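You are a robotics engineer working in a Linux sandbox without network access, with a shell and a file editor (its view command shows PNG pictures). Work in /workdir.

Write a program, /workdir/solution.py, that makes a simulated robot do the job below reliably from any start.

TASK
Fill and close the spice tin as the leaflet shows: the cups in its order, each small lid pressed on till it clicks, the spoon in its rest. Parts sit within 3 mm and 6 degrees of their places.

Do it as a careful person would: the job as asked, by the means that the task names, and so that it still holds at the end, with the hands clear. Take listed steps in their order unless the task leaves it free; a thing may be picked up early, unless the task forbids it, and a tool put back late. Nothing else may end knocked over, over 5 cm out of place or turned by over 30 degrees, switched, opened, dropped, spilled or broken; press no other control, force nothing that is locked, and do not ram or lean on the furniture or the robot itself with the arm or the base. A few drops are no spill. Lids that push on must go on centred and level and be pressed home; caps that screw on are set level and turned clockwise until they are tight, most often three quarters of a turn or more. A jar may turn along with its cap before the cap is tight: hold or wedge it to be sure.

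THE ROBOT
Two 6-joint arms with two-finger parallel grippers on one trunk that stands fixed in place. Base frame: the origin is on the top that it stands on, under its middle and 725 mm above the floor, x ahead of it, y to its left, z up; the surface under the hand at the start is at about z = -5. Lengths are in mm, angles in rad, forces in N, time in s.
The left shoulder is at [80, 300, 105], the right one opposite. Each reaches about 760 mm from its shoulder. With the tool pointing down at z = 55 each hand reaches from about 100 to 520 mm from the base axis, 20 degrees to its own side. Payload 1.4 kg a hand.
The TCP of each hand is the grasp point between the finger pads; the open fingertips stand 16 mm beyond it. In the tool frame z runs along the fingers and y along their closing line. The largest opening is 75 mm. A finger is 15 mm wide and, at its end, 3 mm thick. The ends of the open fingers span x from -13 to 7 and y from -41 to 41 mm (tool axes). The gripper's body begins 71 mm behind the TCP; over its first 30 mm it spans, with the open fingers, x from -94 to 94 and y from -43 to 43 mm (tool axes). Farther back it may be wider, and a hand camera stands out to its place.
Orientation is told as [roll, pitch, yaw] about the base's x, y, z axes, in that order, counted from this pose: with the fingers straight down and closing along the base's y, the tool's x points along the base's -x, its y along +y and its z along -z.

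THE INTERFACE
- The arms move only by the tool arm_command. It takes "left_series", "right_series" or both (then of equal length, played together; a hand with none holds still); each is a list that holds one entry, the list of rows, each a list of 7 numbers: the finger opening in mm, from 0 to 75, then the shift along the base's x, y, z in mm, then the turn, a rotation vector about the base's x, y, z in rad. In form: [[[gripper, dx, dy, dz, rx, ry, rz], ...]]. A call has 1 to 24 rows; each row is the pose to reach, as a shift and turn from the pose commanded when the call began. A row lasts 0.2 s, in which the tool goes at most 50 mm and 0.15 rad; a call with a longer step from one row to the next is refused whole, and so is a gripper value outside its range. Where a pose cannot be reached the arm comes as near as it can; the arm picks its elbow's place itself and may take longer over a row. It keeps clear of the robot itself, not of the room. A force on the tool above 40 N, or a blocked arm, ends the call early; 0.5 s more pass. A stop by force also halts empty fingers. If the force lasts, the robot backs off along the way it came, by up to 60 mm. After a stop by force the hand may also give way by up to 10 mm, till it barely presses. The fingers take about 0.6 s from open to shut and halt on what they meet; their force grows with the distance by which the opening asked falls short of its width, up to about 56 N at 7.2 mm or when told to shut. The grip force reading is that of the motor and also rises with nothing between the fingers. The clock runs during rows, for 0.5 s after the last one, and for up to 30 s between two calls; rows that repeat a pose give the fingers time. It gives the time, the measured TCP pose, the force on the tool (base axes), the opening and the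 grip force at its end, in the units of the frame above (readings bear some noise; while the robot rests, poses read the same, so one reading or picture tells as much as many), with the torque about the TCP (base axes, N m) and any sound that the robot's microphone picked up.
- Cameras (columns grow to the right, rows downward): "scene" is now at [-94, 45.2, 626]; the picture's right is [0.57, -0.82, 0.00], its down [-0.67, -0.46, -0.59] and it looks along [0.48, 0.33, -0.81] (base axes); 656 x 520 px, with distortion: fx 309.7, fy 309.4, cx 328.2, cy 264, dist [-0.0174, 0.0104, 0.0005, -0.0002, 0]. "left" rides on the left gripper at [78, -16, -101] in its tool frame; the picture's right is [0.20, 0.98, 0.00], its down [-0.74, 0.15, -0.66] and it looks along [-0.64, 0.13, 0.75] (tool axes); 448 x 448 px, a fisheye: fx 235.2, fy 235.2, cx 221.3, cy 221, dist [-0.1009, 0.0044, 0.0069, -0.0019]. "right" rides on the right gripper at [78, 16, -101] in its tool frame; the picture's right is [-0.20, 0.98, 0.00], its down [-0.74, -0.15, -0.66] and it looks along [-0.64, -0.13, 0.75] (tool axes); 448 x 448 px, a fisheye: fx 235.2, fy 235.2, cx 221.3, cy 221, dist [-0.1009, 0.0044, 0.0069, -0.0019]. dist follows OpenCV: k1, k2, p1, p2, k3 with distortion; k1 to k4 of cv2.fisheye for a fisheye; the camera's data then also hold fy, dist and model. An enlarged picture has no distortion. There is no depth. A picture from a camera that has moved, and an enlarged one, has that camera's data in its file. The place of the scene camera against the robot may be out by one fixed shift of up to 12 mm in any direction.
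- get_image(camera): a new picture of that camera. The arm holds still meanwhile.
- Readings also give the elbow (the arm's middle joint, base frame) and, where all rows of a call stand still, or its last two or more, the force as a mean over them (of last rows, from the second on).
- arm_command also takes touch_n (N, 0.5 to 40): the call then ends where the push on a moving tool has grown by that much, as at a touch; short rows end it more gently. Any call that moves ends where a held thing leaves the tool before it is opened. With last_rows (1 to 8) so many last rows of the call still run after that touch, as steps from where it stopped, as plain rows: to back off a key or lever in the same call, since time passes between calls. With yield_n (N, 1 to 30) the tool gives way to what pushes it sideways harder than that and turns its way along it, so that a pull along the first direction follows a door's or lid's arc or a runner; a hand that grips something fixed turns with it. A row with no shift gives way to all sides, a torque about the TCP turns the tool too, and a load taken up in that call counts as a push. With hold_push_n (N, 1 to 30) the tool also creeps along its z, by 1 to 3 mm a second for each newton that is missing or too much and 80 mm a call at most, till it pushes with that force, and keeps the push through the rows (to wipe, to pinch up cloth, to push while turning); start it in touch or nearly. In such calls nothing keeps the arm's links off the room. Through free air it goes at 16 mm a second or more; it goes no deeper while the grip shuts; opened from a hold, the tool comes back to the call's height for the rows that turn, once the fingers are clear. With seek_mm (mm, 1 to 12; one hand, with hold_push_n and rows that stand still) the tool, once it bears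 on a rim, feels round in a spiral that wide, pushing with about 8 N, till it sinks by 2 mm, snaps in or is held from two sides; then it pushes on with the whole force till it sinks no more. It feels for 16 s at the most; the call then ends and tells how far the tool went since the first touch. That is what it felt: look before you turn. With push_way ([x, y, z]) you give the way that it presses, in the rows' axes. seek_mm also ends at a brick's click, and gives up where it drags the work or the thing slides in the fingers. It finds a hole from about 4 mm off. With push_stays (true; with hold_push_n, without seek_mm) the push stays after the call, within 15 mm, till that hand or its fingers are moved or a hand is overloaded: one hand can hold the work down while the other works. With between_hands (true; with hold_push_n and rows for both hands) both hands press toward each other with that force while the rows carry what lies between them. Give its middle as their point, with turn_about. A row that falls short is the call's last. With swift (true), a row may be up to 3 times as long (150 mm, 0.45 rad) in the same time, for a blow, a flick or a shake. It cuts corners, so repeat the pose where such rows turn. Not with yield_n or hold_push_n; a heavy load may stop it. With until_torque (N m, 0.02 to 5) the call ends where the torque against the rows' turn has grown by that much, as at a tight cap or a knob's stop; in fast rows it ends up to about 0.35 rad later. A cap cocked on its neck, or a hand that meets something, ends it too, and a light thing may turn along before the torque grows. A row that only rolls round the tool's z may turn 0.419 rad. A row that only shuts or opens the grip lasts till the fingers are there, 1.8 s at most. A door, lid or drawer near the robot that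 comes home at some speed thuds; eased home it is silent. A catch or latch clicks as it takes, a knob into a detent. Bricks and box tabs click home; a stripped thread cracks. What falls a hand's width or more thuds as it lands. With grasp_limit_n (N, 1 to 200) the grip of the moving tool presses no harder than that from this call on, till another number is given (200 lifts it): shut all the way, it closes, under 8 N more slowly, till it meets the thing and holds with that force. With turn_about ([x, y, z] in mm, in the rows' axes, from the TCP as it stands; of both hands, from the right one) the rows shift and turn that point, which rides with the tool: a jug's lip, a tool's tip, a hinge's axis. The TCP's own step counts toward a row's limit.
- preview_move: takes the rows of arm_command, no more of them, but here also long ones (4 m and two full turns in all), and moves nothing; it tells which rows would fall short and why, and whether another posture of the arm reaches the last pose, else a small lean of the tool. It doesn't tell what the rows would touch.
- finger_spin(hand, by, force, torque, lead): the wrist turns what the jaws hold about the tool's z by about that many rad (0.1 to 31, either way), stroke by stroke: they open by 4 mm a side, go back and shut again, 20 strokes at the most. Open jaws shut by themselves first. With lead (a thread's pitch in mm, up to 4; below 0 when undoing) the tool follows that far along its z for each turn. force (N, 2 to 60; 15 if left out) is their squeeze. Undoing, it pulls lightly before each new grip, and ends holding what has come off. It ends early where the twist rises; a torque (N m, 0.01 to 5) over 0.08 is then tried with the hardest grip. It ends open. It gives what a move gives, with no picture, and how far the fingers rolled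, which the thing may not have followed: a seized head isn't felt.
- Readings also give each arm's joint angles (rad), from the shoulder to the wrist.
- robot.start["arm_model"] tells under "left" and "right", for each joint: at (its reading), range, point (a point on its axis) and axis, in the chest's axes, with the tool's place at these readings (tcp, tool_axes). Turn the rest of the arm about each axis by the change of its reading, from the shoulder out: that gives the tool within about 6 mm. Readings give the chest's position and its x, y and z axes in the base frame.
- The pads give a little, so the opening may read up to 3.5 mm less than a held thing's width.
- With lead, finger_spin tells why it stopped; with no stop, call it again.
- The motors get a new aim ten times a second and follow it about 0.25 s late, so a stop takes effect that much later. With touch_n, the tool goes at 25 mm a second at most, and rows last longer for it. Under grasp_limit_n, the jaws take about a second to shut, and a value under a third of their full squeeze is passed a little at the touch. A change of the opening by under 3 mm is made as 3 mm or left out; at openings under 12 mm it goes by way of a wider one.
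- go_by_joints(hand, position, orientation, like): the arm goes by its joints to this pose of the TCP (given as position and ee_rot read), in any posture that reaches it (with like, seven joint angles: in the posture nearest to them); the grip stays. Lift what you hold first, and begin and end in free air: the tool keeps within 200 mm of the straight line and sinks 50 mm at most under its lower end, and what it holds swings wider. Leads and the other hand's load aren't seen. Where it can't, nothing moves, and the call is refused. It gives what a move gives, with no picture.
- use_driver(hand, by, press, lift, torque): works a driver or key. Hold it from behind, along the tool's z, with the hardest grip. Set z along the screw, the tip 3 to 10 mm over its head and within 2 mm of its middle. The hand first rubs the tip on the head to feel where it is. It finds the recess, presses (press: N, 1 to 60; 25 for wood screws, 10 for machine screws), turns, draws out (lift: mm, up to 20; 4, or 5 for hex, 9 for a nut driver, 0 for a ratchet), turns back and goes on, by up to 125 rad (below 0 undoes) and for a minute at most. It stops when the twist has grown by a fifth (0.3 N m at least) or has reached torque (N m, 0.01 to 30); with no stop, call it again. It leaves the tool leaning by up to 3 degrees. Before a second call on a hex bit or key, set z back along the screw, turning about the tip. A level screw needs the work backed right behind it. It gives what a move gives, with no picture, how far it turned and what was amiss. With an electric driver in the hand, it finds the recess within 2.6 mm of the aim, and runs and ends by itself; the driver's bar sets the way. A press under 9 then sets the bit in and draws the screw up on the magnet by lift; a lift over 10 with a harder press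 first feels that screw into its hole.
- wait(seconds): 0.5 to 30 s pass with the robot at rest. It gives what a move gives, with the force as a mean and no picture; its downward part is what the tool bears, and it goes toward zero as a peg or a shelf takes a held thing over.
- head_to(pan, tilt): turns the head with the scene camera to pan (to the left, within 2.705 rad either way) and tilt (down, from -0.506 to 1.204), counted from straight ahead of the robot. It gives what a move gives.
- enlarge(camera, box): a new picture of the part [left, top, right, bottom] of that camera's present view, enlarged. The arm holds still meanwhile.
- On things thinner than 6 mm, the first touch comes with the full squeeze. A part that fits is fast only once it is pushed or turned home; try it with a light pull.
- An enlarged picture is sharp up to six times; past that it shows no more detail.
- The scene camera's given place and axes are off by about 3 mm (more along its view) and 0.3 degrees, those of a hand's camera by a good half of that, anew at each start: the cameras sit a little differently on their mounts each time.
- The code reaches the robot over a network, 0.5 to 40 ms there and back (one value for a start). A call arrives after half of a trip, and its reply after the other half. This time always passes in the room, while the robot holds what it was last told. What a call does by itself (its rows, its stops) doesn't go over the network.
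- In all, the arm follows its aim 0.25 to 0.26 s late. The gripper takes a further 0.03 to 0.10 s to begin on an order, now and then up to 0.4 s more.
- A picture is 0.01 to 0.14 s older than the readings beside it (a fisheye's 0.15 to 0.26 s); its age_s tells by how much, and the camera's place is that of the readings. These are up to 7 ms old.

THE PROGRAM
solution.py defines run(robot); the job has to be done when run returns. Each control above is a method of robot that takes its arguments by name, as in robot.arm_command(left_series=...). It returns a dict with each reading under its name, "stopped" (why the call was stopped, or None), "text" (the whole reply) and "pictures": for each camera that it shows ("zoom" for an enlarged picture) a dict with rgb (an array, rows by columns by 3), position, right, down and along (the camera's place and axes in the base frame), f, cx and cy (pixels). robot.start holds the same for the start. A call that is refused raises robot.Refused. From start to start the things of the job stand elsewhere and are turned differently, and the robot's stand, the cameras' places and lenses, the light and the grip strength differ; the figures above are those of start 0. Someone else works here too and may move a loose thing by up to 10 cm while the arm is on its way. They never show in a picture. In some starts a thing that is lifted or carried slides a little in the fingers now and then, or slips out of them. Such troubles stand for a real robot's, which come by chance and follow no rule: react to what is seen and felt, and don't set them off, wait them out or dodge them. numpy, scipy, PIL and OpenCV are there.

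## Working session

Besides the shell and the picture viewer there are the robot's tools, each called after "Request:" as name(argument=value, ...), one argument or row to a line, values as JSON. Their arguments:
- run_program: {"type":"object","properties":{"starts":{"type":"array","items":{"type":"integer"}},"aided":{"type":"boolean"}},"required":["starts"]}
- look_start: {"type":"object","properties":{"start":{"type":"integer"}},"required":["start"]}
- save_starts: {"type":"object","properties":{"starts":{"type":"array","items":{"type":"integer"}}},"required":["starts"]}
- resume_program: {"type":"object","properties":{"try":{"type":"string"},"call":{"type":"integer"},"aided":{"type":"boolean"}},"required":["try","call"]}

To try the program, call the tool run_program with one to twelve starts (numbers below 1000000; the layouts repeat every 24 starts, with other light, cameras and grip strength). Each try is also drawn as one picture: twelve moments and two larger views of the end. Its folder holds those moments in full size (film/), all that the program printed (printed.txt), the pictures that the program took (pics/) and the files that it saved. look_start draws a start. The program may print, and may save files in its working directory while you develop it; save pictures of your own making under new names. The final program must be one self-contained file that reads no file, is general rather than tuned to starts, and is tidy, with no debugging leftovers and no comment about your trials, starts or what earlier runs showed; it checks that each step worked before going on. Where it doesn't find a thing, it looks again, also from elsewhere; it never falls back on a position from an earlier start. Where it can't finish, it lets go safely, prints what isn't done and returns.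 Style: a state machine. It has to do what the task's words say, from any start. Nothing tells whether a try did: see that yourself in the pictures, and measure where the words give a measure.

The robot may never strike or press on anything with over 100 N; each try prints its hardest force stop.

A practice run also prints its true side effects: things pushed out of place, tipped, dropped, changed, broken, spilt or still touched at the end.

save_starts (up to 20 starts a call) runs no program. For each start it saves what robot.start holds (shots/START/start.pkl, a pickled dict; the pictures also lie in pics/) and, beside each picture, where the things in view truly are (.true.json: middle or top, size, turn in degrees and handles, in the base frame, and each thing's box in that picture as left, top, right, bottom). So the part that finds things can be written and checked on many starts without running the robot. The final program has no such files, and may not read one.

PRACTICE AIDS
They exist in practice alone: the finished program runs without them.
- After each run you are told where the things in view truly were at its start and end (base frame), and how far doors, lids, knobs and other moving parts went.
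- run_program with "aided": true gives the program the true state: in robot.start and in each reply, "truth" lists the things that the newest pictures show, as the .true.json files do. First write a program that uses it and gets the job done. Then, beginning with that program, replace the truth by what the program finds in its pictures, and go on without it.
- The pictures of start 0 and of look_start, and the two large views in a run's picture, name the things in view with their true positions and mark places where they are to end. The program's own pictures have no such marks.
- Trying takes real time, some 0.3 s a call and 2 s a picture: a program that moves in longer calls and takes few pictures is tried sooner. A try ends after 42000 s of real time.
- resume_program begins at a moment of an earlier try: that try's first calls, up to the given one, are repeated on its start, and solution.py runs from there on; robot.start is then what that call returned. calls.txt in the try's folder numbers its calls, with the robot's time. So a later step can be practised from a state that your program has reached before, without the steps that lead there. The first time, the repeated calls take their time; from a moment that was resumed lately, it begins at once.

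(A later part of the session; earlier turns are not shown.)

```bash
cd /workdir; sed -n 1,340p src/b_sight.py
```

```text
# ---------------------------------------------------------------- pictures

def lab_colours(rgb):
    return cv2.cvtColor(rgb.astype(np.float32) / 255, cv2.COLOR_RGB2Lab)


class Picture:
    """An enlarged, undistorted picture and its edges."""
    BINS = 12

    def __init__(self, data, camera, side):
        self.camera = camera
        self.rgb = np.ascontiguousarray(data["rgb"][:, ::side])
        self.f = data["f"]
        self.size = np.array(self.rgb.shape[1::-1])
        off_middle = (data["cx"], data["cy"]) - self.size / 2
        self.centre = (self.size - 1) / 2 + off_middle * (side, 1)
        self.lab = cv2.GaussianBlur(lab_colours(self.rgb), (0, 0), 0.7)
        self.gx, self.gy = cv2.Scharr(self.lab, -1, 1, 0) / 32, cv2.Scharr(self.lab, -1, 0, 1) / 32
        along = (self.gx ** 2 - self.gy ** 2).sum(2)
        skew = 2 * (self.gx * self.gy).sum(2)
        angle, strength = np.arctan2(skew, along) / 2, 100 * np.sqrt(np.hypot(along, skew))
        edges = cv2.Canny((strength * np.cos(angle)).astype(np.int16),
                          (strength * np.sin(angle)).astype(np.int16), 130, 260, L2gradient=True)
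        rows, columns = np.nonzero(edges)
        self.distances = np.empty((self.BINS, *edges.shape), np.float32)
        for index in range(self.BINS):
            alike = np.abs(np.sin(angle[rows, columns] - index * np.pi / self.BINS)) < 0.3
            blank = np.ones(edges.shape, np.uint8)
            blank[rows[alike], columns[alike]] = 0
            self.distances[index] = cv2.distanceTransform(blank, cv2.DIST_L2, 3)

    def pixels(self, points):
        """The pixels of points that are given in the camera's frame."""
        return self.centre + self.f * points[..., :2] / np.maximum(points[..., 2:], 1e-3)

    def holds(self, pixels):
        return ((pixels > 3) & (pixels < self.size - 4)).all(-1)

    def range(self, part):
        """How far away the part may be for the picture to tell whether it is there."""
        return np.inf if self.camera.parent is None else 300 + part.shape.radius

    def colours(self, pixels):
        columns, rows = np.rint(pixels).clip(0, self.size - 1).astype(int).T
        return self.lab[rows, columns]

    def miss(self, pixels, normals, cap):
        """How far each pixel is from an edge with that normal, as a share of cap."""
        bins = np.rint(np.arctan2(normals[..., 1], normals[..., 0]) / np.pi * self.BINS)
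        columns = np.rint(pixels[..., 0].clip(0, self.size[0] - 1)).astype(np.int32)
        rows = np.rint(pixels[..., 1].clip(0, self.size[1] - 1)).astype(np.int32)
        return np.minimum(self.distances[bins.astype(np.int32) % self.BINS, rows, columns] / cap, 1)

    def nearest_edge(self, pixels, normals, reach):
        """The offset along each normal to the nearest edge across it, and that edge's strength."""
        offsets = np.arange(-np.ceil(reach) - 1, np.ceil(reach) + 1.1, 0.5)
        spots = (pixels[:, None] + offsets[:, None] * normals[:, None]).astype(np.float32)
        gx, gy = (cv2.remap(g, spots, None, cv2.INTER_CUBIC) for g in (self.gx, self.gy))
        nx, ny = normals[:, None, :1], normals[:, None, 1:]
        across = np.linalg.norm(gx * nx + gy * ny, axis=2)
        along = np.linalg.norm(gy * nx - gx * ny, axis=2)[:, 2:-2]
        before, here, after = across[:, :-4], across[:, 2:-2], across[:, 4:]
        peak = (here >= across[:, 1:-3]) & (here > across[:, 3:-1]) & (here > 1.2)
        peak &= (here > np.maximum(before, after)) & (along < here / 2)
        nudge = (before - after) / np.minimum(before - 2 * here + after, -1e-6) / 2
        found = np.where(peak, offsets[2:-2] + nudge.clip(-0.5, 0.5), 99.0)
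        nearest = np.arange(len(pixels)), np.abs(found).argmin(1)
        return found[nearest], here[nearest]


def in_camera(data, points):
    """The points' offsets to the right, downwards and ahead of the camera of a picture."""
    return [np.subtract(points, data["position"]) @ data[axis]
            for axis in ("right", "down", "along")]


def mat_in(data):
    """The pose of the green mat in a whole picture, but for half a turn; None if it isn't there."""
    def grid(half):
        xs, ys = np.mgrid[-half:half + 1:10, -half:half + 1:10]
        return np.dstack([xs, ys, 0 * xs])

    def bands(spin):
        """The weights of a band inside the mat's edge and of one outside it."""
        outside = (np.abs(carry(turn(z=-spin), grid(520))[..., :2]) - MAT_CORNER).max(2)
        wave = np.sin(outside.clip(-40, 40) / 40 * np.pi)
        return [band / band.sum() for band in (wave.clip(None, 0), wave.clip(0, None))]

    table = grid(1300)
    x, y, depth = in_camera(data, table)
    pixels = (data["cx"], data["cy"]) + data["f"] * np.dstack([x, y]) / depth.clip(1)[..., None]
    _, red, yellow = cv2.split(lab_colours(data["rgb"]))
    dull_green = np.clip(np.minimum(-red, 24 - np.hypot(red, yellow)) / 7, 0, 1)
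    green, other = (cv2.remap(share, pixels.astype(np.float32), None, cv2.INTER_LINEAR)
                    for share in (dull_green, 1 - dull_green))
    spins = np.arange(0, 180, 2) * DEG
    contrast = np.array([cv2.filter2D(green, -1, inner) + cv2.filter2D(other, -1, outer) - 1
                         for inner, outer in map(bands, spins)])
    contrast *= np.linalg.norm(table, axis=2) < 900
    spin, row, column = np.unravel_index(contrast.argmax(), contrast.shape)
    return shift(*table[row, column]) @ turn(z=spins[spin]) if contrast.max() > 0.25 else None


def behind_tube(points, eye, tube, slack=0.25):
    """Tells for each point whether the upright tube stands between it and the eye."""
    x, inner, outer, bottom, top = tube
    start, way = points[:, :2] - (x, 0), eye - points
    rise = np.where(np.abs(way[:, 2]) < 1e-6, 1e-6, way[:, 2])
    ends = (np.array([[bottom + slack], [top - slack]]) - points[:, 2]) / rise
    first, last = ends.min(0).clip(0, 1), ends.max(0).clip(0, 1)
    closest = (-(start * way[:, :2]).sum(1) / ((way[:, :2] ** 2).sum(1) + 1e-9)).clip(first, last)
    radii = [np.hypot(*(start + t[:, None] * way[:, :2]).T) for t in (closest, first, last)]
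    return (last > first) & (radii[0] < outer - slack) & (np.maximum(*radii[1:]) > inner + slack)


def behind_hull(points, eye, planes, slack=0.8):
    """Tells for each point whether the convex body stands between it and the eye."""
    outside = points @ planes[:, :3].T + planes[:, 3] - slack
    rate = (eye - points) @ planes[:, :3].T + 1e-12
    crossing = -outside / rate
    enter = np.where(rate < 0, crossing, 0).max(1).clip(0, None)
    return enter < np.where(rate > 0, crossing, 1).min(1)


def arm_hulls(joints, hand, opening):
    """Convex bodies that cover the fingers, the hand and the arm, each as a list of planes."""
    bodies = [carry(hand, finger_points(opening, side, heights))
              for side in (-1, 1) for heights in ((TIP, 12), (12, 50, 70))]
    bracket = np.vstack([HAND_CAMERA, corners((20, 30), (-14, 14), (120, 145))])
    bodies += [carry(hand, HAND_BODY), carry(hand, corners((10, 78), (-34, 34), (100, 200)))]
    shoulder, elbow, pitch, _ = links(joints)
    bodies += [carry(shoulder, corners((-28, 28), (-30, 30), (-60, UPPER_ARM + 30))),
               carry(elbow, corners((-25, 35), (-45, 45), (-35, 70))),
               carry(elbow, np.vstack([corners((-85, -20), (-45, 45), (0, 60)),
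                                       corners((-30, 30), (-34, 34), (FOREARM + 30,))])),
               carry(pitch, corners((-35, 70), (-35, 35), (-105, 30))), carry(hand, bracket)]
    return [ConvexHull(body).equations for body in bodies]


# ---------------------------------------------------------------- the model of the scene

@dataclass(eq=False)
class Frame:
    """A pose that the filter keeps, relative to its parent."""
    name: str
    slot: slice
    shape: Shape = None
    parent: "Frame" = None
    local: np.ndarray = field(default_factory=lambda: np.eye(4))
    known: bool = False    # it has been found, and not been missed since
    unsure: bool = False   # it may have moved by more than the width of a rim
    sightings: int = 0
    sought: int = 0        # the surveys that have missed it since it was last seen
    refusals: int = 0      # how often no grip reached it
    last_heading: float = 0.0
    colours: dict = field(default_factory=dict)    # what each camera saw

    def root(self):
        return self if self.parent is None else self.parent.root()

    def rides_on(self, other):
        return self.parent is not None and (self.parent is other or self.parent.rides_on(other))

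    def located(self):
        return self.known and (self.parent is None or self.parent.located())


@dataclass
class Trace:
    """The points of a part's edges that a picture should show, in the part's frame."""
    points: np.ndarray
    steps: np.ndarray
    weight: np.ndarray
    in_view: float


@dataclass
class Fit:
    """A correction of the filter, and the share of each part's edges that it explains."""
    change: np.ndarray
    covariance: np.ndarray
    match: dict


def spread(flat, high, tilt, spin):
    return np.array([flat, flat, high, tilt * DEG, tilt * DEG, spin * DEG])


class Scene:
    """An error-state Kalman filter over the arm's errors and a tree of frames."""
    ARM_SPREAD = np.r_[[0.02] * 3, [0.045] * 3, 10, 10, 8, 0.015, 0.03, 0.01, 0.012, 0.01, 0.01]
    PLAY = spread(0.8, 0.45, 0.25, 0.25)
    ASTRAY = spread(4, 3, 5, 4)             # how far off a part may be that has just been handled,
    SHOVED = spread(5, 0.3, 0.2, 0.5)       # one that lies loose,
    JOSTLED = spread(1.2, 0.3, 0.2, 0.5)    # and one that sits on its seat
    GOOD_MATCH, FULL_VIEW = 0.55, 0.75

    def __init__(self):
        self.arm_errors = np.zeros(len(self.ARM_SPREAD))
        self.covariance = np.diag(self.ARM_SPREAD ** 2)
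        self.side, self.mat, self.given_seat = 1, np.eye(4), CAMERA_SEAT
        self.frames, self.parts = [], []
        self.bumps = []    # the poses in which the hand has met something
        self.hulls = []    # what the arm covered when the last picture was taken
        self.joints, self.opening = None, WIDE_OPEN
        self.random = np.random.default_rng(0)
        self.hand = self.add("hand", self.PLAY)
        self.hand.known = True
        self.hand_camera = self.add("left", spread(1.7, 2, 0.2, 0.2), self.hand)
        self.head_camera = self.add("scene", spread(6, 7, 0.35, 0.35))

    def set_mat(self, mat):
        """Picks the side of the nearer arm. The mat's front is the edge next to that arm."""
        self.side = 1 if mat[1, 3] > 0 else -1
        self.hand_camera.name = "left" if self.side > 0 else "right"
        self.mat = mirrored(mat, self.side)
        if carry(inverse(self.mat), SHOULDER)[0] > 0:
            self.mat = self.mat @ turn(z=np.pi)
        for part in self.parts:
            part.last_heading = heading(self.mat)

    def on_mat(self, back, left, up=0.0):
        return carry(self.mat, (back, self.side * left, up))

    def add(self, name, sigma, parent=None):
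        start = len(self.covariance)
        frame = Frame(name, slice(start, start + 6), parent=parent)
        self.covariance = np.pad(self.covariance, (0, 6))
        self.covariance[frame.slot, frame.slot] = np.diag(sigma ** 2)
        self.frames.append(frame)
        return frame

    def add_part(self, name, shape):
        part = self.add(name, self.ASTRAY)
        part.shape = shape
        self.parts.append(part)
        return part

    def known_parts(self):
        return [part for part in self.parts if part.located()]

    def bears_parts(self, part):
        return any(other.parent is part for other in self.parts)

    # The arm's errors: joint offsets, sag, and the pose of its foot.

    @staticmethod
    def joint_errors(errors, q):
        upper, fore = np.sin(q[..., 1:2]), np.sin(q[..., 1:2] + q[..., 2:3] - FOREARM_BEND) - 1
        return (errors[:6] + upper * [0, errors[12], 0, 0, 0, 0]
                + fore * [0, errors[13], errors[14], 0, 0, 0])

    @staticmethod
    def foot(errors):
        return shift(*SHOULDER) @ motion(errors[6:12]) @ shift(*-SHOULDER)

    def true_hand(self, joints, change=0.0):
        errors = self.arm_errors + change
        return self.foot(errors) @ links(joints + self.joint_errors(errors, joints))[-1]

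    def read_joints(self, hand):
        """What the joints read when the hand truly has this pose."""
        true = joints_for(inverse(self.foot(self.arm_errors)) @ hand @ inverse(self.hand.local))
        return true - self.joint_errors(self.arm_errors, true - self.arm_errors[:6])

    # Poses and their uncertainty.

    def pose(self, frame, change=None):
        if frame is None:
            return np.eye(4)
        local = frame.local if change is None else frame.local @ motion(change[frame.slot])
        if frame is self.hand:
            errors = 0.0 if change is None else change[:len(self.arm_errors)]
            return self.true_hand(self.joints, errors) @ local
        return self.pose(frame.parent, change) @ local

    def twists(self, frame):
        """How the frame moves, as a twist in the work frame, with each number of the state."""
        if frame is None:
            return np.zeros((6, len(self.covariance)))
        twists, pose = self.twists(frame.parent), self.pose(frame)
        axes = pose[:3, :3]
        twists[:, frame.slot] = np.block([[axes, np.cross(pose[:3, 3], axes.T).T],
                                          [0 * axes, axes]])
        if frame is self.hand:
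            back = inverse(self.true_hand(self.joints))
            for index, step in enumerate(np.eye(len(self.arm_errors)) * 1e-6):
                rate = (self.true_hand(self.joints, step) @ back - np.eye(4)) * 1e6
                twists[:, index] = *rate[:3, 3], rate[2, 1], rate[0, 2], rate[1, 0]
        return twists

    def fade(self, frame, keep, sigma):
        """Keeps that share of what is known about the frame and adds new uncertainty."""
        self.covariance[frame.slot] *= keep
        self.covariance[:, frame.slot] *= keep
        self.covariance[frame.slot, frame.slot] += np.diag(sigma ** 2)

    def loosen(self, part, sigma):
        self.fade(part, 1.0, sigma)
        part.unsure |= bool(sigma[0] > 1)

    def put(self, part, pose, sigma, parent=None):
        part.parent, part.local = parent, inverse(self.pose(parent)) @ pose
        self.fade(part, 0.0, sigma)
        part.unsure = True

    def make_root(self, part, sigma):
        """Lets the part's parent ride on the part, by which it is tracked from now on."""
        parent, pose, under = part.parent, self.pose(part), self.pose(part.parent)
        self.put(part, pose, sigma)
        self.put(parent, under, sigma / 10, part)

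    def hand_moved(self, joints, opening):
        """Takes new readings; the farther the arm went, the less is known of its play."""
        travel = 1.0 if self.joints is None else np.abs(joints - self.joints).max()
        keep = 0.85 * np.exp(-travel / 0.4)
        self.hand.local = motion(keep * difference(self.hand.local, np.eye(4)))
        self.fade(self.hand, keep, self.PLAY * np.sqrt(1 - keep ** 2))
        self.joints, self.opening = joints, opening

    def accept(self, fit):
        self.arm_errors = self.arm_errors + fit.change[:len(self.arm_errors)]
        for frame in self.frames:
            frame.local = frame.local @ motion(fit.change[frame.slot])
        self.covariance = (fit.covariance + fit.covariance.T) / 2
        for part in fit.match:
            part.known, part.unsure, part.last_heading = True, False, heading(self.pose(part))
            part.sightings, part.sought = part.sightings + 1, 0

    # Fitting edges.

    def hidden(self, points, eye, parts, change=None, by_arm=True):
        hidden = np.zeros(len(points), bool)
        middle = points.mean(0)
        way, size = unit(middle - eye), np.linalg.norm(points - middle, axis=1).max()
        for part in parts:
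            pose = self.pose(part, change)
            if np.linalg.norm(np.cross(pose[:3, 3] - eye, way)) < size + part.shape.radius + 64:
                back = inverse(pose)
```

```bash
cd /workdir; sed -n 341,700p src/b_sight.py
```

```text
                for tube in part.shape.tubes:
                    hidden |= behind_tube(carry(back, points), carry(back, eye), tube)
        for planes in self.hulls if by_arm else ():
            if (planes[:, :3] @ eye + planes[:, 3]).max() > 8:
                hidden |= behind_hull(points, eye, planes)
        return hidden

    def trace(self, picture, part, change=None):
        edges, pose = part.shape.edges, self.pose(part, change)
        camera = self.pose(picture.camera, change)
        eye = camera[:3, 3]
        points, shows = edges.seen_from(carry(inverse(pose), eye))
        shows &= ~self.hidden(carry(pose, points), eye, [part], change, by_arm=False)
        whole = edges.weight[shows].sum()
        to_camera = inverse(camera) @ pose
        pixels = picture.pixels(carry(to_camera, points))
        shows &= picture.holds(pixels)
        if shows.any():
            others = [other for other in self.known_parts() if other is not part]
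            shows[shows] = ~self.hidden(carry(pose, points[shows]), eye, others, change)
        length = np.linalg.norm(picture.pixels(carry(to_camera, points + edges.steps)) - pixels,
                                axis=1)
        weight = edges.weight * np.minimum(length / 6, 1)
        return Trace(points[shows], edges.steps[shows], weight[shows],
                     edges.weight[shows].sum() / max(whole, 1))

    def projection(self, picture, part, trace, change):
        """The trace's pixels and normals, and how the pixels move with a twist of the part."""
        pose, camera = self.pose(part, change), self.pose(picture.camera, change)
        to_camera = inverse(camera) @ pose
        seen = carry(to_camera, trace.points)
        pixels = picture.pixels(seen)
        ahead = unit(picture.pixels(carry(to_camera, trace.points + 0.05 * trace.steps)) - pixels)
        slope = (pixels - picture.centre)[:, :, None] * camera[:3, 2]
        pull = (picture.f * camera[:3, :2].T - slope) / np.maximum(seen[:, 2], 1)[:, None, None]
        flow = np.concatenate([pull, np.cross(carry(pose, trace.points)[:, None], pull)], axis=2)
        return pixels, ahead[:, ::-1] * (1, -1), flow

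    def rough_change(self, picture, traces, twists):
        """Searches the six ways in which the picture is least certain for the best overlay."""
        views = [(*self.projection(picture, part, trace, None), trace.weight, twists[part])
                 for part, trace in traces.items()]
        pixels, normals, weight = (np.concatenate([view[i] for view in views]) for i in (0, 1, 3))
        flow = np.concatenate([view[2] @ view[4] for view in views])
        count = min(len(weight), 220)
        some = np.searchsorted(np.cumsum(weight), (np.arange(count) + 0.5) / count * weight.sum())
        pixels, normals, root = pixels[some], normals[some], np.linalg.cholesky(self.covariance)
        across = np.einsum("ij,ijk->ik", normals, flow[some]) @ root
        basis = root @ np.linalg.eigh(across.T @ across)[1][:, -6:]
        moves = (flow[some] @ basis).reshape(-1, 6).T.astype(np.float32)
        doubt = np.linalg.norm(across) / np.sqrt(count)
        crowd = int(np.clip(100 * doubt, 300, 1500))
        tries = np.vstack([np.zeros(6), 1.2 * self.random.normal(size=(2 * crowd, 6))])
        for cap in np.geomspace(np.clip(doubt, 3, 12), 2, 11):
            moved = pixels + (tries.astype(np.float32) @ moves).reshape(len(tries), -1, 2)
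            cost = picture.miss(moved, normals, cap).mean(1) + 0.002 * (tries ** 2).sum(1)
            best = tries[np.argsort(cost)[:max(25, crowd // 25)]]
            jitter = self.random.normal(size=(crowd, len(best))) @ (best - best.mean(0))
            tries = np.vstack([best, best[self.random.integers(len(best), size=crowd)]
                               + 0.65 * jitter / np.sqrt(len(best))])
        return basis @ best[0]

    def fit(self, picture, parts, start=None):
        """Fits the parts' edges to the picture, leaving the filter as it is."""
        def traces_at(change):
            traces = {part: self.trace(picture, part, change) for part in parts}
            return {part: trace for part, trace in traces.items() if len(trace.points) > 8}

        camera = self.twists(picture.camera)
        twists = {part: self.twists(part) - camera for part in parts}
        prior = np.linalg.inv(self.covariance)
        match, change = dict.fromkeys(parts, 0.0), start
        if change is None:
            traces = traces_at(None)
            change = self.rough_change(picture, traces, twists) if traces else np.zeros(len(prior))
        traces = traces_at(change)
        for reach in (5, 4, 3, 2.4, 2, 2):
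            information, pull = prior.copy(), -prior @ change
            for part, trace in traces.items():
                pixels, normals, flow = self.projection(picture, part, trace, change)
                offset, strength = picture.nearest_edge(pixels, normals, reach)
                weight = trace.weight * np.clip(1 - (offset / reach) ** 2, 0, 1) ** 2
                weight *= 0.5 * np.minimum(strength / 4, 1)
                rows = np.einsum("ij,ijk->ik", normals, flow)
                information += twists[part].T @ (rows.T @ (rows * weight[:, None])) @ twists[part]
                pull += twists[part].T @ (rows.T @ (weight * offset))
                scale = np.linalg.norm(rows[:, :3], axis=1)
                near = np.abs(offset) < np.clip(0.3 * scale, 1.2, 2)
                burnt_out = ~near & (picture.colours(pixels)[:, 0] > 97)
                match[part] = np.average(near, weights=trace.weight * (1 - 0.7 * burnt_out))
            change = change + np.linalg.solve(information, pull)
        return Fit(change, np.linalg.inv(information), match)

    def given_pose(self, data):
        """The pose that the robot gives for the camera of a picture."""
        pose = shift(*data["position"])
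        axes = np.c_[self.side * np.array(data["right"]), data["down"], data["along"]]
        left, _, right = np.linalg.svd(axes)
        pose[:3, :3] = left @ right
        pose[1] *= self.side
        return pose

    def seat_camera(self, data):
        """Takes the seat of the hand's camera from a picture made at the present readings."""
        self.given_seat = inverse(links(self.joints)[-1]) @ self.given_pose(data)
        self.hand_camera.local = self.given_seat

    def picture(self, data, camera):
        """Takes in a new picture, and what its camera's pose tells."""
        if camera is self.hand_camera:
            self.joints = joints_for(self.given_pose(data) @ inverse(self.given_seat))
        elif not camera.known:
            camera.local, camera.known = self.given_pose(data), True
        self.hulls = arm_hulls(self.joints, self.pose(self.hand), self.opening)
        return Picture(data, camera, self.side)

    def observe(self, picture):
        """Corrects the filter by a picture; gives the match of the parts that it shows,
        and how much should have been in view of those that it lacks."""
        camera = self.pose(picture.camera)
        traces = {part: self.trace(picture, part) for part in self.known_parts()
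                  if np.linalg.norm((self.pose(part) - camera)[:3, 3]) < picture.range(part)}
        expected = [part for part, trace in traces.items()
                    if trace.in_view > 0.15 and trace.weight.sum() > 12]
        steady = [part for part in expected if not part.unsure and part.parent is not self.hand]
        seen = {}
        if steady:
            fit = self.fit(picture, steady)
            good = [part for part in steady if fit.match[part] > self.GOOD_MATCH + 0.1]
            if good:
                fit = fit if good == steady else self.fit(picture, good, fit.change)
                self.accept(fit)
                seen.update(fit.match)
        lacking = {}
        expected.sort(key=lambda part: (part.parent is not None, -traces[part].weight.sum()))
        for part in expected:
            plain = traces[part].in_view > 0.4 or traces[part].weight.sum() > 80
            settled = part.root() in lacking or any(other.rides_on(part) for other in seen)
            if part not in seen:
                seen.update(self.fit_alone(picture, part, around=plain and not settled))
            if part not in seen and plain:
                lacking[part] = traces[part].in_view
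            if part in seen and part.parent is None and traces[part].in_view > self.FULL_VIEW:
                self.study(picture, part)
        return seen, lacking

    def study(self, picture, part):
        """Uses a full view of a loose part for its colour, or for a check of its spin."""
        if part.shape is CUP:
            self.note_colour(picture, part)
        if part.shape.marks and not self.bears_parts(part):
            spin = self.best_spin(picture, part, by=0.2)
            if spin:
                self.put(part, part.local @ turn(z=spin), spread(1, 0.2, 0.1, 3))
                self.fit_alone(picture, part)

    def fit_alone(self, picture, part, around=False):
        """Fits one part where it is expected or, if that fails, somewhere around there."""
        fit = self.fit(picture, [part])
        if around and fit.match[part] < self.GOOD_MATCH + 0.15:
            before = self.covariance.copy()
            if part.unsure or part.parent is self.hand:
                self.fade(part, 1.0, self.ASTRAY)
            else:
                self.fade(part, 1.0, self.JOSTLED if part.parent else self.SHOVED)
            wider = self.fit(picture, [part])
            self.covariance = before
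            if wider.match[part] > fit.match[part] + 0.12:
                fit = wider
        if fit.match[part] < self.GOOD_MATCH:
            return {}
        self.accept(fit)
        return fit.match

    # Finding parts anywhere in a picture.

    def circles(self, picture, shape, floor):
        """Places on the level floor where the picture shows the shape's key circle, best first."""
        camera = self.pose(picture.camera)
        radius, height = shape.key
        grid = np.dstack(np.meshgrid(*(np.arange(0, size, 2.0) for size in picture.size)))
        rays = np.dstack([(grid - picture.centre) / picture.f, np.ones(grid.shape[:2])])
        depth = (floor + height - camera[2, 3]) / np.minimum(rays @ camera[2, :3], -0.15)
        centres = (rays * depth[..., None]).astype(np.float32)
        rim = (circle(radius, 0, 24) @ camera[:3, :3]).astype(np.float32)
        cap = np.clip(0.07 * picture.f * radius / np.abs(depth), 2.5, 8)
        cost = np.ones(depth.shape, np.float32)
        for rows in np.array_split(np.arange(len(cost)), 12):
            pixels = picture.pixels(centres[rows, :, None] + rim)
            normals = (np.roll(pixels, 1, 2) - np.roll(pixels, -1, 2))[..., ::-1] * (1, -1)
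            miss = picture.miss(pixels, normals, cap[rows, :, None])
            cost[rows] = np.where(picture.holds(pixels), miss, 0.8).mean(2)
        least = (cost == cv2.erode(cost, np.ones((7, 7)))) & (cost < 0.62)
        least &= (depth > 0) & (picture.f > 0.85 * depth)
        best = np.argsort(cost[least])[:60]
        return carry(camera, centres[least][best]) - height * UP

    def best_spin(self, picture, part, change=None, by=0.0):
        """The turn about the part's axis that fits its marks best, if it is better by so much."""
        marks, half = part.shape.marks, part.shape.period / 2
        to_camera = inverse(self.pose(picture.camera, change)) @ self.pose(part, change)

        def cost(spin):
            pose = to_camera @ turn(z=spin)
            points, shows = marks.seen_from(inverse(pose)[:3, 3])
            pixels = picture.pixels(carry(pose, points))
            ahead = picture.pixels(carry(pose, points + marks.steps)) - pixels
            miss = picture.miss(pixels, ahead[:, ::-1] * (1, -1), 4.0)
            return np.where(picture.holds(pixels), miss, 0.9)[shows].mean()

        spin = min(np.arange(-half, half, 1.5 * DEG), key=cost)
        return spin if cost(spin) < cost(0) - by else 0.0

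    def note_colour(self, picture, cup):
        """Notes the Lab colour of the cup's spice and of its paint, which is alike."""
        camera, pose = self.pose(picture.camera), self.pose(cup)
        rings = (10, FILL_HEIGHT), (20, FILL_HEIGHT), (29.5, 10), (29.5, 17), (29.5, 24)
        points = carry(pose, np.vstack([circle(radius, z, 30) for radius, z in rings]))
        pixels = picture.pixels(carry(inverse(camera), points))
        shows = picture.holds(pixels) & ~self.hidden(points, camera[:3, 3], self.known_parts())
        if shows.sum() > 40 or not cup.colours:
            colour = np.median(picture.colours(pixels[shows] if shows.any() else pixels), axis=0)
            cup.colours.setdefault(picture.camera.name, []).append(colour)

    def colour(self, cup):
        """The cup's colour as the hand's camera sees it, or would see it."""
        def seen(part, camera):
            return np.median(part.colours[camera.name], axis=0)

        if self.hand_camera.name in cup.colours:
            return seen(cup, self.hand_camera)
        casts = [seen(part, self.hand_camera) - seen(part, self.head_camera)
                 for part in self.parts if len(part.colours) == 2]
        return seen(cup, self.head_camera) + sum(casts) / max(len(casts), 1)

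    def could_lie(self, spot, shape):
        """Tells whether such a part could lie at the spot: on something, in nothing, near the
        mat and short of the leaflet behind it."""
        on_mat = carry(inverse(self.mat), spot)[:2]
        if on_mat[0] > MAT_CORNER[0] + 20 or (np.abs(on_mat) - MAT_CORNER).max() > 200:
            return False
        hollow = TIN_INSIDE if shape is TIN else -np.inf
        lowest = highest = 0.0
        for part in self.known_parts():
            pose = self.pose(part)
            if pose[2, 3] > spot[2] + shape.height - 8:
                continue
            for x, inner, outer, _, height in part.shape.tubes:
                top = carry(pose, (x, 0, height))
                apart = np.linalg.norm((top - spot)[:2])
                overlap = min(shape.radius + outer - apart, apart + shape.radius - inner,
                              apart + outer - hollow)
                lowest = max(lowest, top[2] * (overlap > 8))
                highest = max(highest, top[2] * (overlap > 0))
        return lowest - 5 < spot[2] < highest + 8

    def mimicked(self, spot, shape, picture):
        """Tells whether a known part, nearer or farther, looks like one at the spot."""
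        eye = self.pose(picture.camera)[:3, 3]
        way = spot + shape.key[1] * UP - eye
        for part in self.known_parts():
            other = carry(self.pose(part), part.shape.key[1] * UP) - eye
            scale = (way[2] / shape.key[0]) / (other[2] / part.shape.key[0])
            in_line = np.linalg.norm(np.cross(way, unit(other))) < 0.3 * shape.radius
            stacked = part.shape is not shape and abs(way[2] - other[2]) < 12
            if in_line and 0.7 < scale < 1.4 and not stacked:
                return True
        return False

    def try_at(self, picture, part, spot, sigma):
        """Puts the part at the spot and gives its fit there, if that leaves no doubt."""
        self.put(part, shift(*spot) @ turn(z=part.last_heading), sigma)
        if self.trace(picture, part).in_view < 0.4:
            return None
        if part.shape.marks and not self.bears_parts(part):
            centred = None if part.shape is SPOON else self.fit(picture, [part]).change
            part.local = part.local @ turn(z=self.best_spin(picture, part, centred))
        trust = min(self.trace(picture, part).in_view / 0.7, 1)
        if trust < 0.7:
            return None
        fit = self.fit(picture, [part])
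        if self.mimicked(self.pose(part, fit.change)[:3, 3], part.shape, picture):
            return None
        return fit if trust * fit.match[part] > part.shape.sure_match else None

    def search(self, picture, sigma, on_the_mat):
        """Looks all over the picture for the parts that are not known."""
        def missing(shape):
            return [part for part in self.parts if part.shape is shape and not part.known]

        finds = []
        for shape in filter(missing, SHAPES):
            count = 4 + sum(part.shape is shape for part in self.parts)
            for floor in shape.floors[:1] if on_the_mat else shape.floors:
                spots = [spot for spot in self.circles(picture, shape, floor)
                         if self.could_lie(spot, shape) and not self.mimicked(spot, shape, picture)]
                for spot in spots[:count]:
                    fit = self.try_at(picture, missing(shape)[0], spot, sigma)
                    if fit:
                        finds.append((min(fit.match.values()), shape, spot))
        for cup in missing(CUP):
            if sum(map(len, cup.colours.values())) < 3 or len(missing(CUP)) > 1:
                cup.colours = {}
        for _, shape, spot in sorted(finds, key=lambda find: -find[0]):
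            if missing(shape) and self.could_lie(spot, shape):
                self.adopt(picture, missing(shape)[0], spot, sigma)

    def adopt(self, picture, part, spot, sigma):
        """Makes the part known at the spot, if it fits there."""
        fit = self.try_at(picture, part, spot, sigma)
        if fit:
            self.fade(part, 1.0, spread(30, 0, 0, 10 * (part.shape.period > 0)))
            if self.bears_parts(part):
                self.fade(part, 0.0, spread(30, 1, 0.2, 1))
            self.accept(self.fit(picture, [part], fit.change))
            part.sightings = 1
            if part.shape is CUP and not part.colours:
                self.note_colour(picture, part)
```

```bash
cd /workdir; cat src/c_plan.py src/d_robot.py
```

```text
# ---------------------------------------------------------------- choosing a grip

@dataclass
class Grip:
    """The hand's poses in the part's frame before and after closing, and its opening before."""
    cost: float
    reach: np.ndarray
    hold: np.ndarray
    opening: float = WIDE_OPEN


@dataclass
class Handling:
    """How a kind of part is held and put in its place."""
    width: float               # where it is gripped
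    squeeze: float
    openings: tuple            # for coming down on it, from the usual one to the tightest
    stages: tuple              # the heights over its seat at which it is aligned
    grips: list
    overtravel: float = 1.2    # how far under its seat the soft arm is sent to set it down
    slides: tuple = (0,)       # how far it may slide down by itself where the fingers can't follow
    detour: float = 6.0        # the cost of setting it down on the way and taking it anew
    freedom: tuple = (1,) * 6  # how freely it shifts along and turns about its axes when held


def grip_pose(lean, x, z):
    """The hand with this lean, and the end of its fingers at x, reaching down to z."""
    return shift(x, 0, z + 5 * abs(np.sin(lean))) @ turn(y=-lean) @ shift(-0.6, 0, -TIP)


def cup_grips():
    """Grips on the cup's outside; the longer the line of contact, the better."""
    wall = np.outer(np.arange(12, CUP_HEIGHT, 0.25), UP)
    grips = []
    for lean, x, depth in product(range(0, 45, 4), range(-6, 7), (10, 12, 15, 20)):
        pose = grip_pose(lean * DEG, x, CUP_HEIGHT - depth)
        across, _, high = carry(inverse(pose), wall).T
        near, far = finger_span(high)
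        inside = np.clip(np.minimum(across - near, far - across) / 2 - 0.5, 0, 1) * (high > TIP)
        contact = 0.25 * inside.sum()
        if contact > 5:
            grips.append(Grip(25 / contact + (lean / 50) ** 2, pose, pose))
    return grips


def small_lid_grips():
    """Grips on the knob. The steep ones serve to fetch a lid from far or near, not to press it."""
    grips = []
    for lean in range(-36, 53, 4):
        pose = grip_pose(lean * DEG, max(1 - 0.05 * abs(lean - 40), -1), 9.5)
        steep = max(abs(lean - 6) - 14, 0)
        grips.append(Grip(((lean - 8) / 20) ** 2 + (steep / 3) ** 2, pose, pose))
    return grips


def big_lid_grips():
    grips = []
    for lean, spin in product(range(0, 51, 5), range(0, 360, 10)):
        pose = turn(z=spin * DEG) @ grip_pose(lean * DEG, 0, 15)
        grips.append(Grip(((lean - 15) / 20) ** 2 + (max(lean - 30, 0) / 4) ** 2, pose, pose))
    return grips


def spoon_grips():
    """Grips on the handle, best with the bowl on the camera's side. Far away, the fingers
    close askew, which turns the spoon square to them."""
    grips = []
    for lean, skew, x, way in product(range(0, 46, 5), range(-50, 51, 10), (-32, -44, -56),
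                                      (0, 180)):
        reach, hold = (shift(x) @ turn(z=spin * DEG) @ grip_pose(lean * DEG, 0, 2)
                       for spin in (way + skew, way))
        cost = ((lean - 12) / 25) ** 2 + (skew / 15) ** 2 + ((x + 32) / 20) ** 2
        grips.append(Grip(cost + 2 * (way == 0), reach, hold))
    return grips


HANDLING = {
    CUP: Handling(58, 22, (WIDE_OPEN, 62), (38, 12), cup_grips(), slides=(0, 4, 7, 10, 13),
                  detour=12),
    SMALL_LID: Handling(14, 45, (40, 24), (9,), small_lid_grips()),
    BIG_LID: Handling(28, 50, (60, 40), (18, 10), big_lid_grips(), overtravel=5),
    SPOON: Handling(11, 22, (60, 30, 19), (8,), spoon_grips(),
                    freedom=(1, 0.25, 0.7, 0.2, 0.4, 0.25)),
}
HOVER, LOW_LIFT, CLEAR_AIR = 36.0, 48.0, 14.0
SPINS = np.array([turn(z=spin * DEG) for spin in range(0, 360, 5)])
FINGER_END, FINGER_ROOT = (-16, -13, -10, -7, -4, 0, 4, 8, 12, 16, 20, 25, 30, 36), (43, 50, 60, 70)

# The room that the robot keeps free: balls round the hand (x, y, z, radius) must stay off rods
# round the arm's foot and the head's pole (one end, other end, radius).
HAND_BALLS = np.array([(-91, -18, 94, 24), (4, 45, 40, 32), (10, -25, 36, 50), (73, 46, 60, 36),
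                       (68, -38, 62, 42), (35, 0, 180, 50)])
OWN_RODS = (((60, 300, 0), (60, 300, 103), 50), ((60, 224, 25), (60, 376, 25), 32),
            ((0, 0, 0), (0, 0, 30), 41), ((35, 0, 0), (-227, 0, 600), 15))
POLE_BEARING = -105 * DEG


def joint_margin(joints, which=slice(None)):
    return np.minimum(joints - JOINT_RANGE[:, 0], JOINT_RANGE[:, 1] - joints)[..., which].min(-1)


def carry_many(poses, points):
    return points @ poses[..., :3, :3].swapaxes(-1, -2) + poses[..., None, :3, 3]


def likeness(hands, other):
    """1 for a pose of the hand that is the other one, falling to 0 for those far from it."""
    apart = np.linalg.norm(carry_many(hands - other, HAND_BULK), axis=-1).mean(-1)
    return np.exp(-(apart / 40) ** 2)


def own_clearance(scene, hands):
    """How far the hand stays from the arm's foot and from the head's pole."""
    middles = carry_many(inverse(scene.foot(scene.arm_errors)) @ hands, HAND_BALLS[:, :3])
    gaps = []
    for start, end, radius in OWN_RODS:
        span, offsets = np.subtract(end, start), middles - start
        along = np.clip(offsets @ span / (span @ span), 0, 1)
        gaps.append(np.linalg.norm(offsets - along[..., None] * span, axis=-1) - radius)
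    return np.min(gaps - HAND_BALLS[:, 3], axis=(0, -1))


def posture(bearing, distance, height, lean, spin):
    """A pose of the hand by its place from the arm's foot, with angles in degrees."""
    return (shift(*SHOULDER[:2], height) @ turn(z=bearing * DEG) @ shift(distance)
            @ turn(z=spin * DEG) @ turn(y=-lean * DEG))


def lookout(scene, spot, lean, spin):
    """The pose of the hand nearest to the spot that the arm takes with ease."""
    hands = np.array([posture(bearing, distance, spot[2], max(lean, distance / 10 - 30), spin)
                      for bearing, distance in product(range(-180, 180, 4), range(230, 501, 15))])
    easy = (joint_margin(scene.read_joints(hands)) > 0.04) & (own_clearance(scene, hands) > 35)
    return min(hands[easy], key=lambda hand: np.linalg.norm(hand[:3, 3] - spot))


class Site:
    """The surroundings of a pose of a part, on which the hand comes straight down."""

    def __init__(self, scene, part, pose, rise=LOW_LIFT):
        self.scene, self.part, self.pose, self.rise = scene, part, pose, rise
        self.handling = HANDLING[part.shape]
        self.spins = SPINS[:1] if part.shape.period else SPINS
        self.to_tin = inverse(scene.pose(scene.parts[0]))
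        self.tubes = []
        for other in scene.known_parts():
            where = scene.pose(other)
            if other is not part and np.linalg.norm((where - pose)[:2, 3]) < 260:
                self.tubes += [(carry(where, (x, 0, top)), inner or -np.inf, outer)
                               for x, inner, outer, _, top in other.shape.tubes]

    def clearance(self, points):
        """The least gap between each set of points and the parts around."""
        gap = np.full(len(points), 99.0)
        span = np.linalg.norm(points[..., :2] - self.pose[:2, 3], axis=-1).max()
        for top, inner, outer in self.tubes:
            low = points[:, points[..., 2].min(0) < top[2] + 12] - top
            if low.size and np.linalg.norm(top[:2] - self.pose[:2, 3]) < span + outer + 12:
                radius = np.hypot(low[..., 0], low[..., 1])
                beside = np.maximum(inner - radius, radius - outer)
                gap = np.minimum(gap, np.maximum(beside, low[..., 2]).min(1))
        return gap

    def blindness(self, hands):
        """How much of the place under the fingers the tin's wall hides from the camera."""
        cameras = carry(self.to_tin, (hands @ CAMERA_SEAT)[:, :3, 3])
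        tips = carry(self.to_tin, (hands @ shift(z=TIP))[:, :3, 3])
        return np.mean([behind_tube(tips + z * UP, cameras, TIN.tubes[0])
                        for z in range(-30, 10, 5)], axis=0)

    def costs(self, poses, opening, height=0.0):
        """The cost of the hand that high over these poses in the part's frame, by pose and spin."""
        hands = (shift(z=height) @ self.pose @ self.spins @ np.array(poses)[:, None])
        hands = hands.reshape(-1, 4, 4)
        margin = np.minimum(*(joint_margin(self.scene.read_joints(lifted(hands, rise)))
                              for rise in (0, self.rise - height)))
        own = own_clearance(self.scene, hands)
        possible = (margin > 0.02) & (own > 0)
        costs = np.full(len(hands), np.inf)
        if possible.any():
            hands, margin, own = hands[possible], margin[possible], own[possible]
            ends, roots = (np.vstack([finger_points(opening, side, heights, 5) for side in (-1, 1)])
                           for heights in (FINGER_END, FINGER_ROOT))
            bulk = carry_many(hands, np.vstack([roots, HAND_BULK]))
            gap = np.min([self.clearance(carry_many(hands, ends)), self.clearance(bulk) - 6,
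                          bulk[..., 2].min(1) - 6], axis=0)
            costs[possible] = (12 * np.exp(-margin / 0.04) + ((30 - own).clip(0) / 8) ** 2
                               + (joints_for(hands)[:, 5] / 2.5) ** 2 + 2 * self.blindness(hands)
                               + np.where(gap > -1, 20 * np.exp(-gap / 1.5), np.inf)
                               + 6 * sum(likeness(hands, bump) for bump in self.scene.bumps))
        return costs.reshape(len(poses), -1)

    def taking(self, grips):
        """The cost of taking the part from here, by opening, grip and spin. Fingers that come
        down askew need the widest opening."""
        narrowing = np.array([[1 if np.allclose(grip.reach, grip.hold) else 30] for grip in grips])
        return np.array([self.costs([grip.reach for grip in grips], opening) + rank * narrowing
                         for rank, opening in enumerate(self.handling.openings)])

    def placing(self, holds):
        """The cost of setting the part down here, by slide, pose and spin."""
        return np.array([self.costs(holds, self.handling.openings[-1], slide) + (slide / 6) ** 2
                         for slide in self.handling.slides])


def plan_grip(source, target):
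    """The best grip for taking a part from one site to another, or None."""
    grips = sorted(source.handling.grips, key=lambda grip: grip.cost)
    best, bound, count = None, np.inf, 1500 // len(source.spins)
    for batch in (grips[first:first + count] for first in range(0, len(grips), count)):
        if batch[0].cost > bound:
            break
        placing = target.placing([grip.hold for grip in batch]).min((0, 2))
        costs = source.taking(batch) + (placing + [grip.cost for grip in batch])[:, None]
        if costs.min() < bound:
            opening, index, spin = np.unravel_index(costs.argmin(), costs.shape)
            grip, spin, bound = batch[index], source.spins[spin], costs.min()
            best = Grip(bound, spin @ grip.reach, spin @ grip.hold,
                        source.handling.openings[opening])
    return best


def stopovers(source):
    """Free spots on the mat, those first that are easy to reach and near to the site."""
    def is_free(spot):
        return all(np.linalg.norm(top[:2] - spot[:2, 3]) > outer + size + 25
                   for top, _, outer in Site(scene, part, spot).tubes)

    def bother(spot):
        x, y, _ = spot[:3, 3] - SHOULDER
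        behind = max(abs(np.arctan2(y, x) + JOINT_RANGE[0].mean()) - 2.5, 0)
        return (abs(np.hypot(x, y) - 340) + 1000 * behind
                + np.linalg.norm((spot - source.pose)[:2, 3]) / 4)

    scene, part = source.scene, source.part
    size = max(abs(x) + outer for x, _, outer, _, _ in part.shape.tubes)
    spots = [scene.mat @ shift(*spot) for spot in product((-50, 0, 50), range(-350, 351, 50))]
    return sorted(filter(is_free, spots), key=bother)


def plan_route(source, target):
    """The grip for a part, and a stopover on the mat if it should be taken anew from there."""
    shape = source.part.shape
    best = plan_grip(source, target), None
    bound = best[0].cost - source.handling.detour if best[0] else np.inf
    if bound > 0:
        for spot, spin in product(stopovers(source)[:2], SPINS[::4] if shape.period else SPINS[:1]):
            stopover = Site(source.scene, source.part, spot @ spin)
            first, second = plan_grip(source, stopover), plan_grip(stopover, target)
            if first and second and second.cost + first.cost / 4 < bound:
                best, bound = (first, stopover), second.cost + first.cost / 4
    return best
# ---------------------------------------------------------------- moving and looking

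class Setback(Exception):
    """A step did not go as it should."""


class Arm:
    """Moves the hand to true poses. Every move counts from the pose that is read."""
    SWIFT, GENTLE, SLOW = 42.0, 20.0, 7.0
    ROW_TURN = 0.135
    ROWS = 22
    LIFTING_JOINTS = slice(1, 4)
    FIRM_TOUCH, HARDEST_PUSH = 10.0, 33.0

    def __init__(self, robot, scene):
        self.robot, self.scene = robot, scene
        self.asked_opening = WIDE_OPEN
        self.clicked, self.push = False, 0.0

    def take(self, reply):
        name = self.scene.hand_camera.name
        roll, pitch, yaw = reply[f"{name}_ee_rot"]
        read = shift(*reply[f"{name}_position"]) @ turn(z=yaw) @ turn(y=pitch) @ turn(x=roll)
        self.scene.hand_moved(joints_for(mirrored(read, self.scene.side)), reply[f"{name}_opening"])
        self.push = reply[f"{name}_ft_force"][2]

    def pose(self):
        return self.scene.pose(self.scene.hand)

    def command(self, steps, **options):
        name, signs = self.scene.hand_camera.name, np.tile((1, self.scene.side), 3)
        rows = [[float(self.asked_opening), *map(float, signs * step)] for step in steps]
        try:
            reply = self.robot.arm_command(**{f"{name}_series": [rows]}, **options)
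        except self.robot.Refused as refusal:
            raise Setback(f"a move was refused: {refusal}") from refusal
        self.take(reply)
        self.clicked |= bool(re.search(r"heard:.*(snap|click)", reply["text"]))
        if "force" in (reply["stopped"] or ""):
            self.bump()
        if reply["stopped"]:
            raise Setback(f"a move ended early: {reply['stopped']}")
        if "out of reach" in reply["text"]:
            self.bump("the arm does not get there")

    def bump(self, trouble="something is in the way"):
        """Notes the hand's pose as one to avoid, and gives up the step."""
        self.scene.bumps.append(self.pose())
        raise Setback(trouble)

    def set_fingers(self, opening, squeeze=None):
        wait = 2 + int(abs(opening - self.scene.opening) / 25)
        self.asked_opening = opening
        self.command(np.zeros((wait, 6)), **({"grasp_limit_n": squeeze} if squeeze else {}))

    def paced(self, path, pace):
        """One pose for each row along the path, starting and ending at half the pace."""
        steps = np.array([difference(b, a) for a, b in zip(path, path[1:])])
        lengths = np.maximum(np.linalg.norm(steps[:, :3], axis=1) / pace,
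                             np.linalg.norm(steps[:, 3:], axis=1) / self.ROW_TURN) + 1e-9
        count = int(np.ceil(lengths.sum()))
        shares = np.r_[(np.arange(count) + 0.5) / count, 1] if lengths.sum() > 0.5 else [1]
        marks = np.interp(shares, np.r_[0, lengths.cumsum()] / lengths.sum(), range(len(path)))
        indices = np.minimum(marks.astype(int), len(steps) - 1)
        return [displaced(path[i], (mark - i) * steps[i]) for i, mark in zip(indices, marks)]

    def follow(self, *legs):
        """Goes along the legs, each a list of poses and a pace, and comes to rest."""
        rows = [links(self.scene.joints)[-1]]
        for poses, pace in legs:
            path = [links(self.scene.read_joints(pose))[-1] for pose in poses]
            rows += self.paced(rows[-1:] + path, pace)
        while len(rows) > 1:
            steps = [difference(row, rows[0]) for row in rows[1:self.ROWS + 1]]
            rows = rows[len(steps):]
            self.command(steps + steps[-1:] * (2 if len(rows) == 1 else 0))

    def go(self, pose, pace=GENTLE):
        self.follow(([pose], pace))

    def press_till_click(self, pose):
        """Pushes down over that pose in small steps, and eases off after a click or a hard push."""
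        home, pushed = links(self.scene.read_joints(pose))[-1], np.zeros(6)
        with suppress(Setback):
            while not self.clicked and self.push < self.HARDEST_PUSH and pushed[2] > -30:
                step = 0.6 * difference(home, links(self.scene.joints)[-1])
                step[2] = -2
                pushed += step
                self.command([step] * 3)
            self.command([-pushed * share for share in (0.25, 0.5, 0.7, 0.7)])

    def lower_to_touch(self):
        depths = np.linspace(0, self.pose()[2, 3] + TIP, self.ROWS)
        with suppress(Setback):
            self.command(np.outer(depths, [0, 0, -1, 0, 0, 0]), touch_n=self.FIRM_TOUCH)

    def raised(self, pose, height):
        """The pose lifted to that height, or as near to it as the arm reaches."""
        poses = np.array([lifted(pose, rise)
                          for rise in np.linspace(max(height - pose[2, 3], 0), 0, 30)])
        in_reach = joint_margin(self.scene.read_joints(poses), self.LIFTING_JOINTS) > 0.03
        return poses[in_reach.argmax()] if in_reach.any() else pose

    def swing(self, start, end, height):
        """A way round the arm's foot from start to end, at that height where the arm reaches it.
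        What the hand holds stays level."""
        first, last = polar(start), polar(end)
        tilting = difference(turn(z=first[2] - last[2]) @ end, start)[3:]
        past_pole = min(first[1], last[1]) < POLE_BEARING < max(first[1], last[1])
        poses = []
        for share in np.linspace(0, 1, 17 + int(8 * abs(last - first)[1]))[1:-1]:
            distance, bearing, facing = first + share * (last - first)
            if past_pole:
                distance = min(distance, 175 + 400 * max(abs(bearing - POLE_BEARING) - 0.6, 0))
            pose = turn(z=facing - first[2]) @ turn(*share * tilting) @ start
            pose[:3, 3] = *SHOULDER[:2], min(start[2, 3], end[2, 3]) - 5
            pose = self.kept_clear(pose, bearing, distance)
            poses.append(self.raised(pose, max(height, (start + share * (end - start))[2, 3])))
        return poses + [end]

    def kept_clear(self, pose, bearing, distance):
        """The pose shifted about so far that way, off the robot itself and its foot's stops."""
        extras = np.arange(-48, 100, 3)
        poses = np.array([shift(*turn(z=bearing)[:3, 0] * (distance + extra)) @ pose
                          for extra in extras])
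        pose = poses[np.argmin(abs(extras) + (25 - own_clearance(self.scene, poses)).clip(0) ** 2)]
        foot = np.unwrap([-bearing, self.scene.read_joints(pose)[0]])[1]
        beyond = foot - np.clip(foot, *JOINT_RANGE[0] + (0.03, -0.03))
        return shift(*SHOULDER) @ turn(z=beyond) @ shift(*-SHOULDER) @ pose

    def travel(self, goal, height):
        """Goes straight up, across with the TCP at that height or more, and straight down."""
        start, end = self.raised(self.pose(), height), self.raised(goal, height)
        self.follow(([start], self.GENTLE), (self.swing(start, end, height), self.SWIFT),
                    ([goal], self.GENTLE))
        if self.push > self.FIRM_TOUCH and self.pose()[2, 3] > goal[2, 3] + 5:
            self.bump()


class Eyes:
    """Takes enlarged pictures with the hand's and the head's camera."""
    PANS, TILT = (0.0, 1.1, -1.1, 2.2, -2.2), 0.9

    def __init__(self, robot, scene):
        self.robot, self.scene = robot, scene
        self.whole = robot.start["pictures"]["scene"]

    def mat_towards(self, pan, tilt):
        self.robot.head_to(pan=float(np.clip(pan, -2.7, 2.7)), tilt=float(min(tilt, 1.2)))
        self.whole = self.robot.get_image(camera="scene")["pictures"]["scene"]
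        return mat_in(self.whole)

    def find_mat(self):
        """Looks round for the mat and gives its pose, or None. The head stays turned to it."""
        for pan in (None, *self.PANS):
            mat = mat_in(self.whole) if pan is None else self.mat_towards(pan, self.TILT)
            if mat is not None:
                x, y, z = mat[:3, 3] - self.whole["position"]
                mat = self.mat_towards(np.arctan2(y, x), np.arctan2(-z, np.hypot(x, y)))
            if mat is not None:
                return mat
        return None

    def enlarged(self, camera, box):
        data = self.robot.enlarge(camera=camera.name, box=box)["pictures"]["zoom"]
        return self.scene.picture(data, camera)

    def from_hand(self, point=None):
        """A picture of the fingertips and what lies round them, reaching back to the point."""
        camera = self.scene.hand_camera
        top = min(55 + 2.5 * slant(self.scene.pose(self.scene.hand)) / DEG, 120)
        if point is not None:
            _, y, depth = carry(inverse(self.scene.pose(camera)), point)
            top = np.clip(150 + 235 * np.arctan2(y, depth), 45, top)
        return self.enlarged(camera, [100, int(top), 340, int(top) + 225])

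    def from_head(self, point, radius):
        """A picture of all that lies within the radius of the point."""
        whole = self.whole
        x, y, depth = in_camera(whole, point * (1, self.scene.side, 1))
        half = whole["f"] * radius / depth * np.hypot(1, np.array([x, y]) / depth)
        middle = np.array([whole["cx"], whole["cy"]]) + whole["f"] * np.array([x, y]) / depth
        middle = middle.clip(half, np.array(whole["rgb"].shape[1::-1]) - half - 1)
        box = [int(value) for value in (*(middle - half), *(middle + half))]
        return self.enlarged(self.scene.head_camera, box)
```

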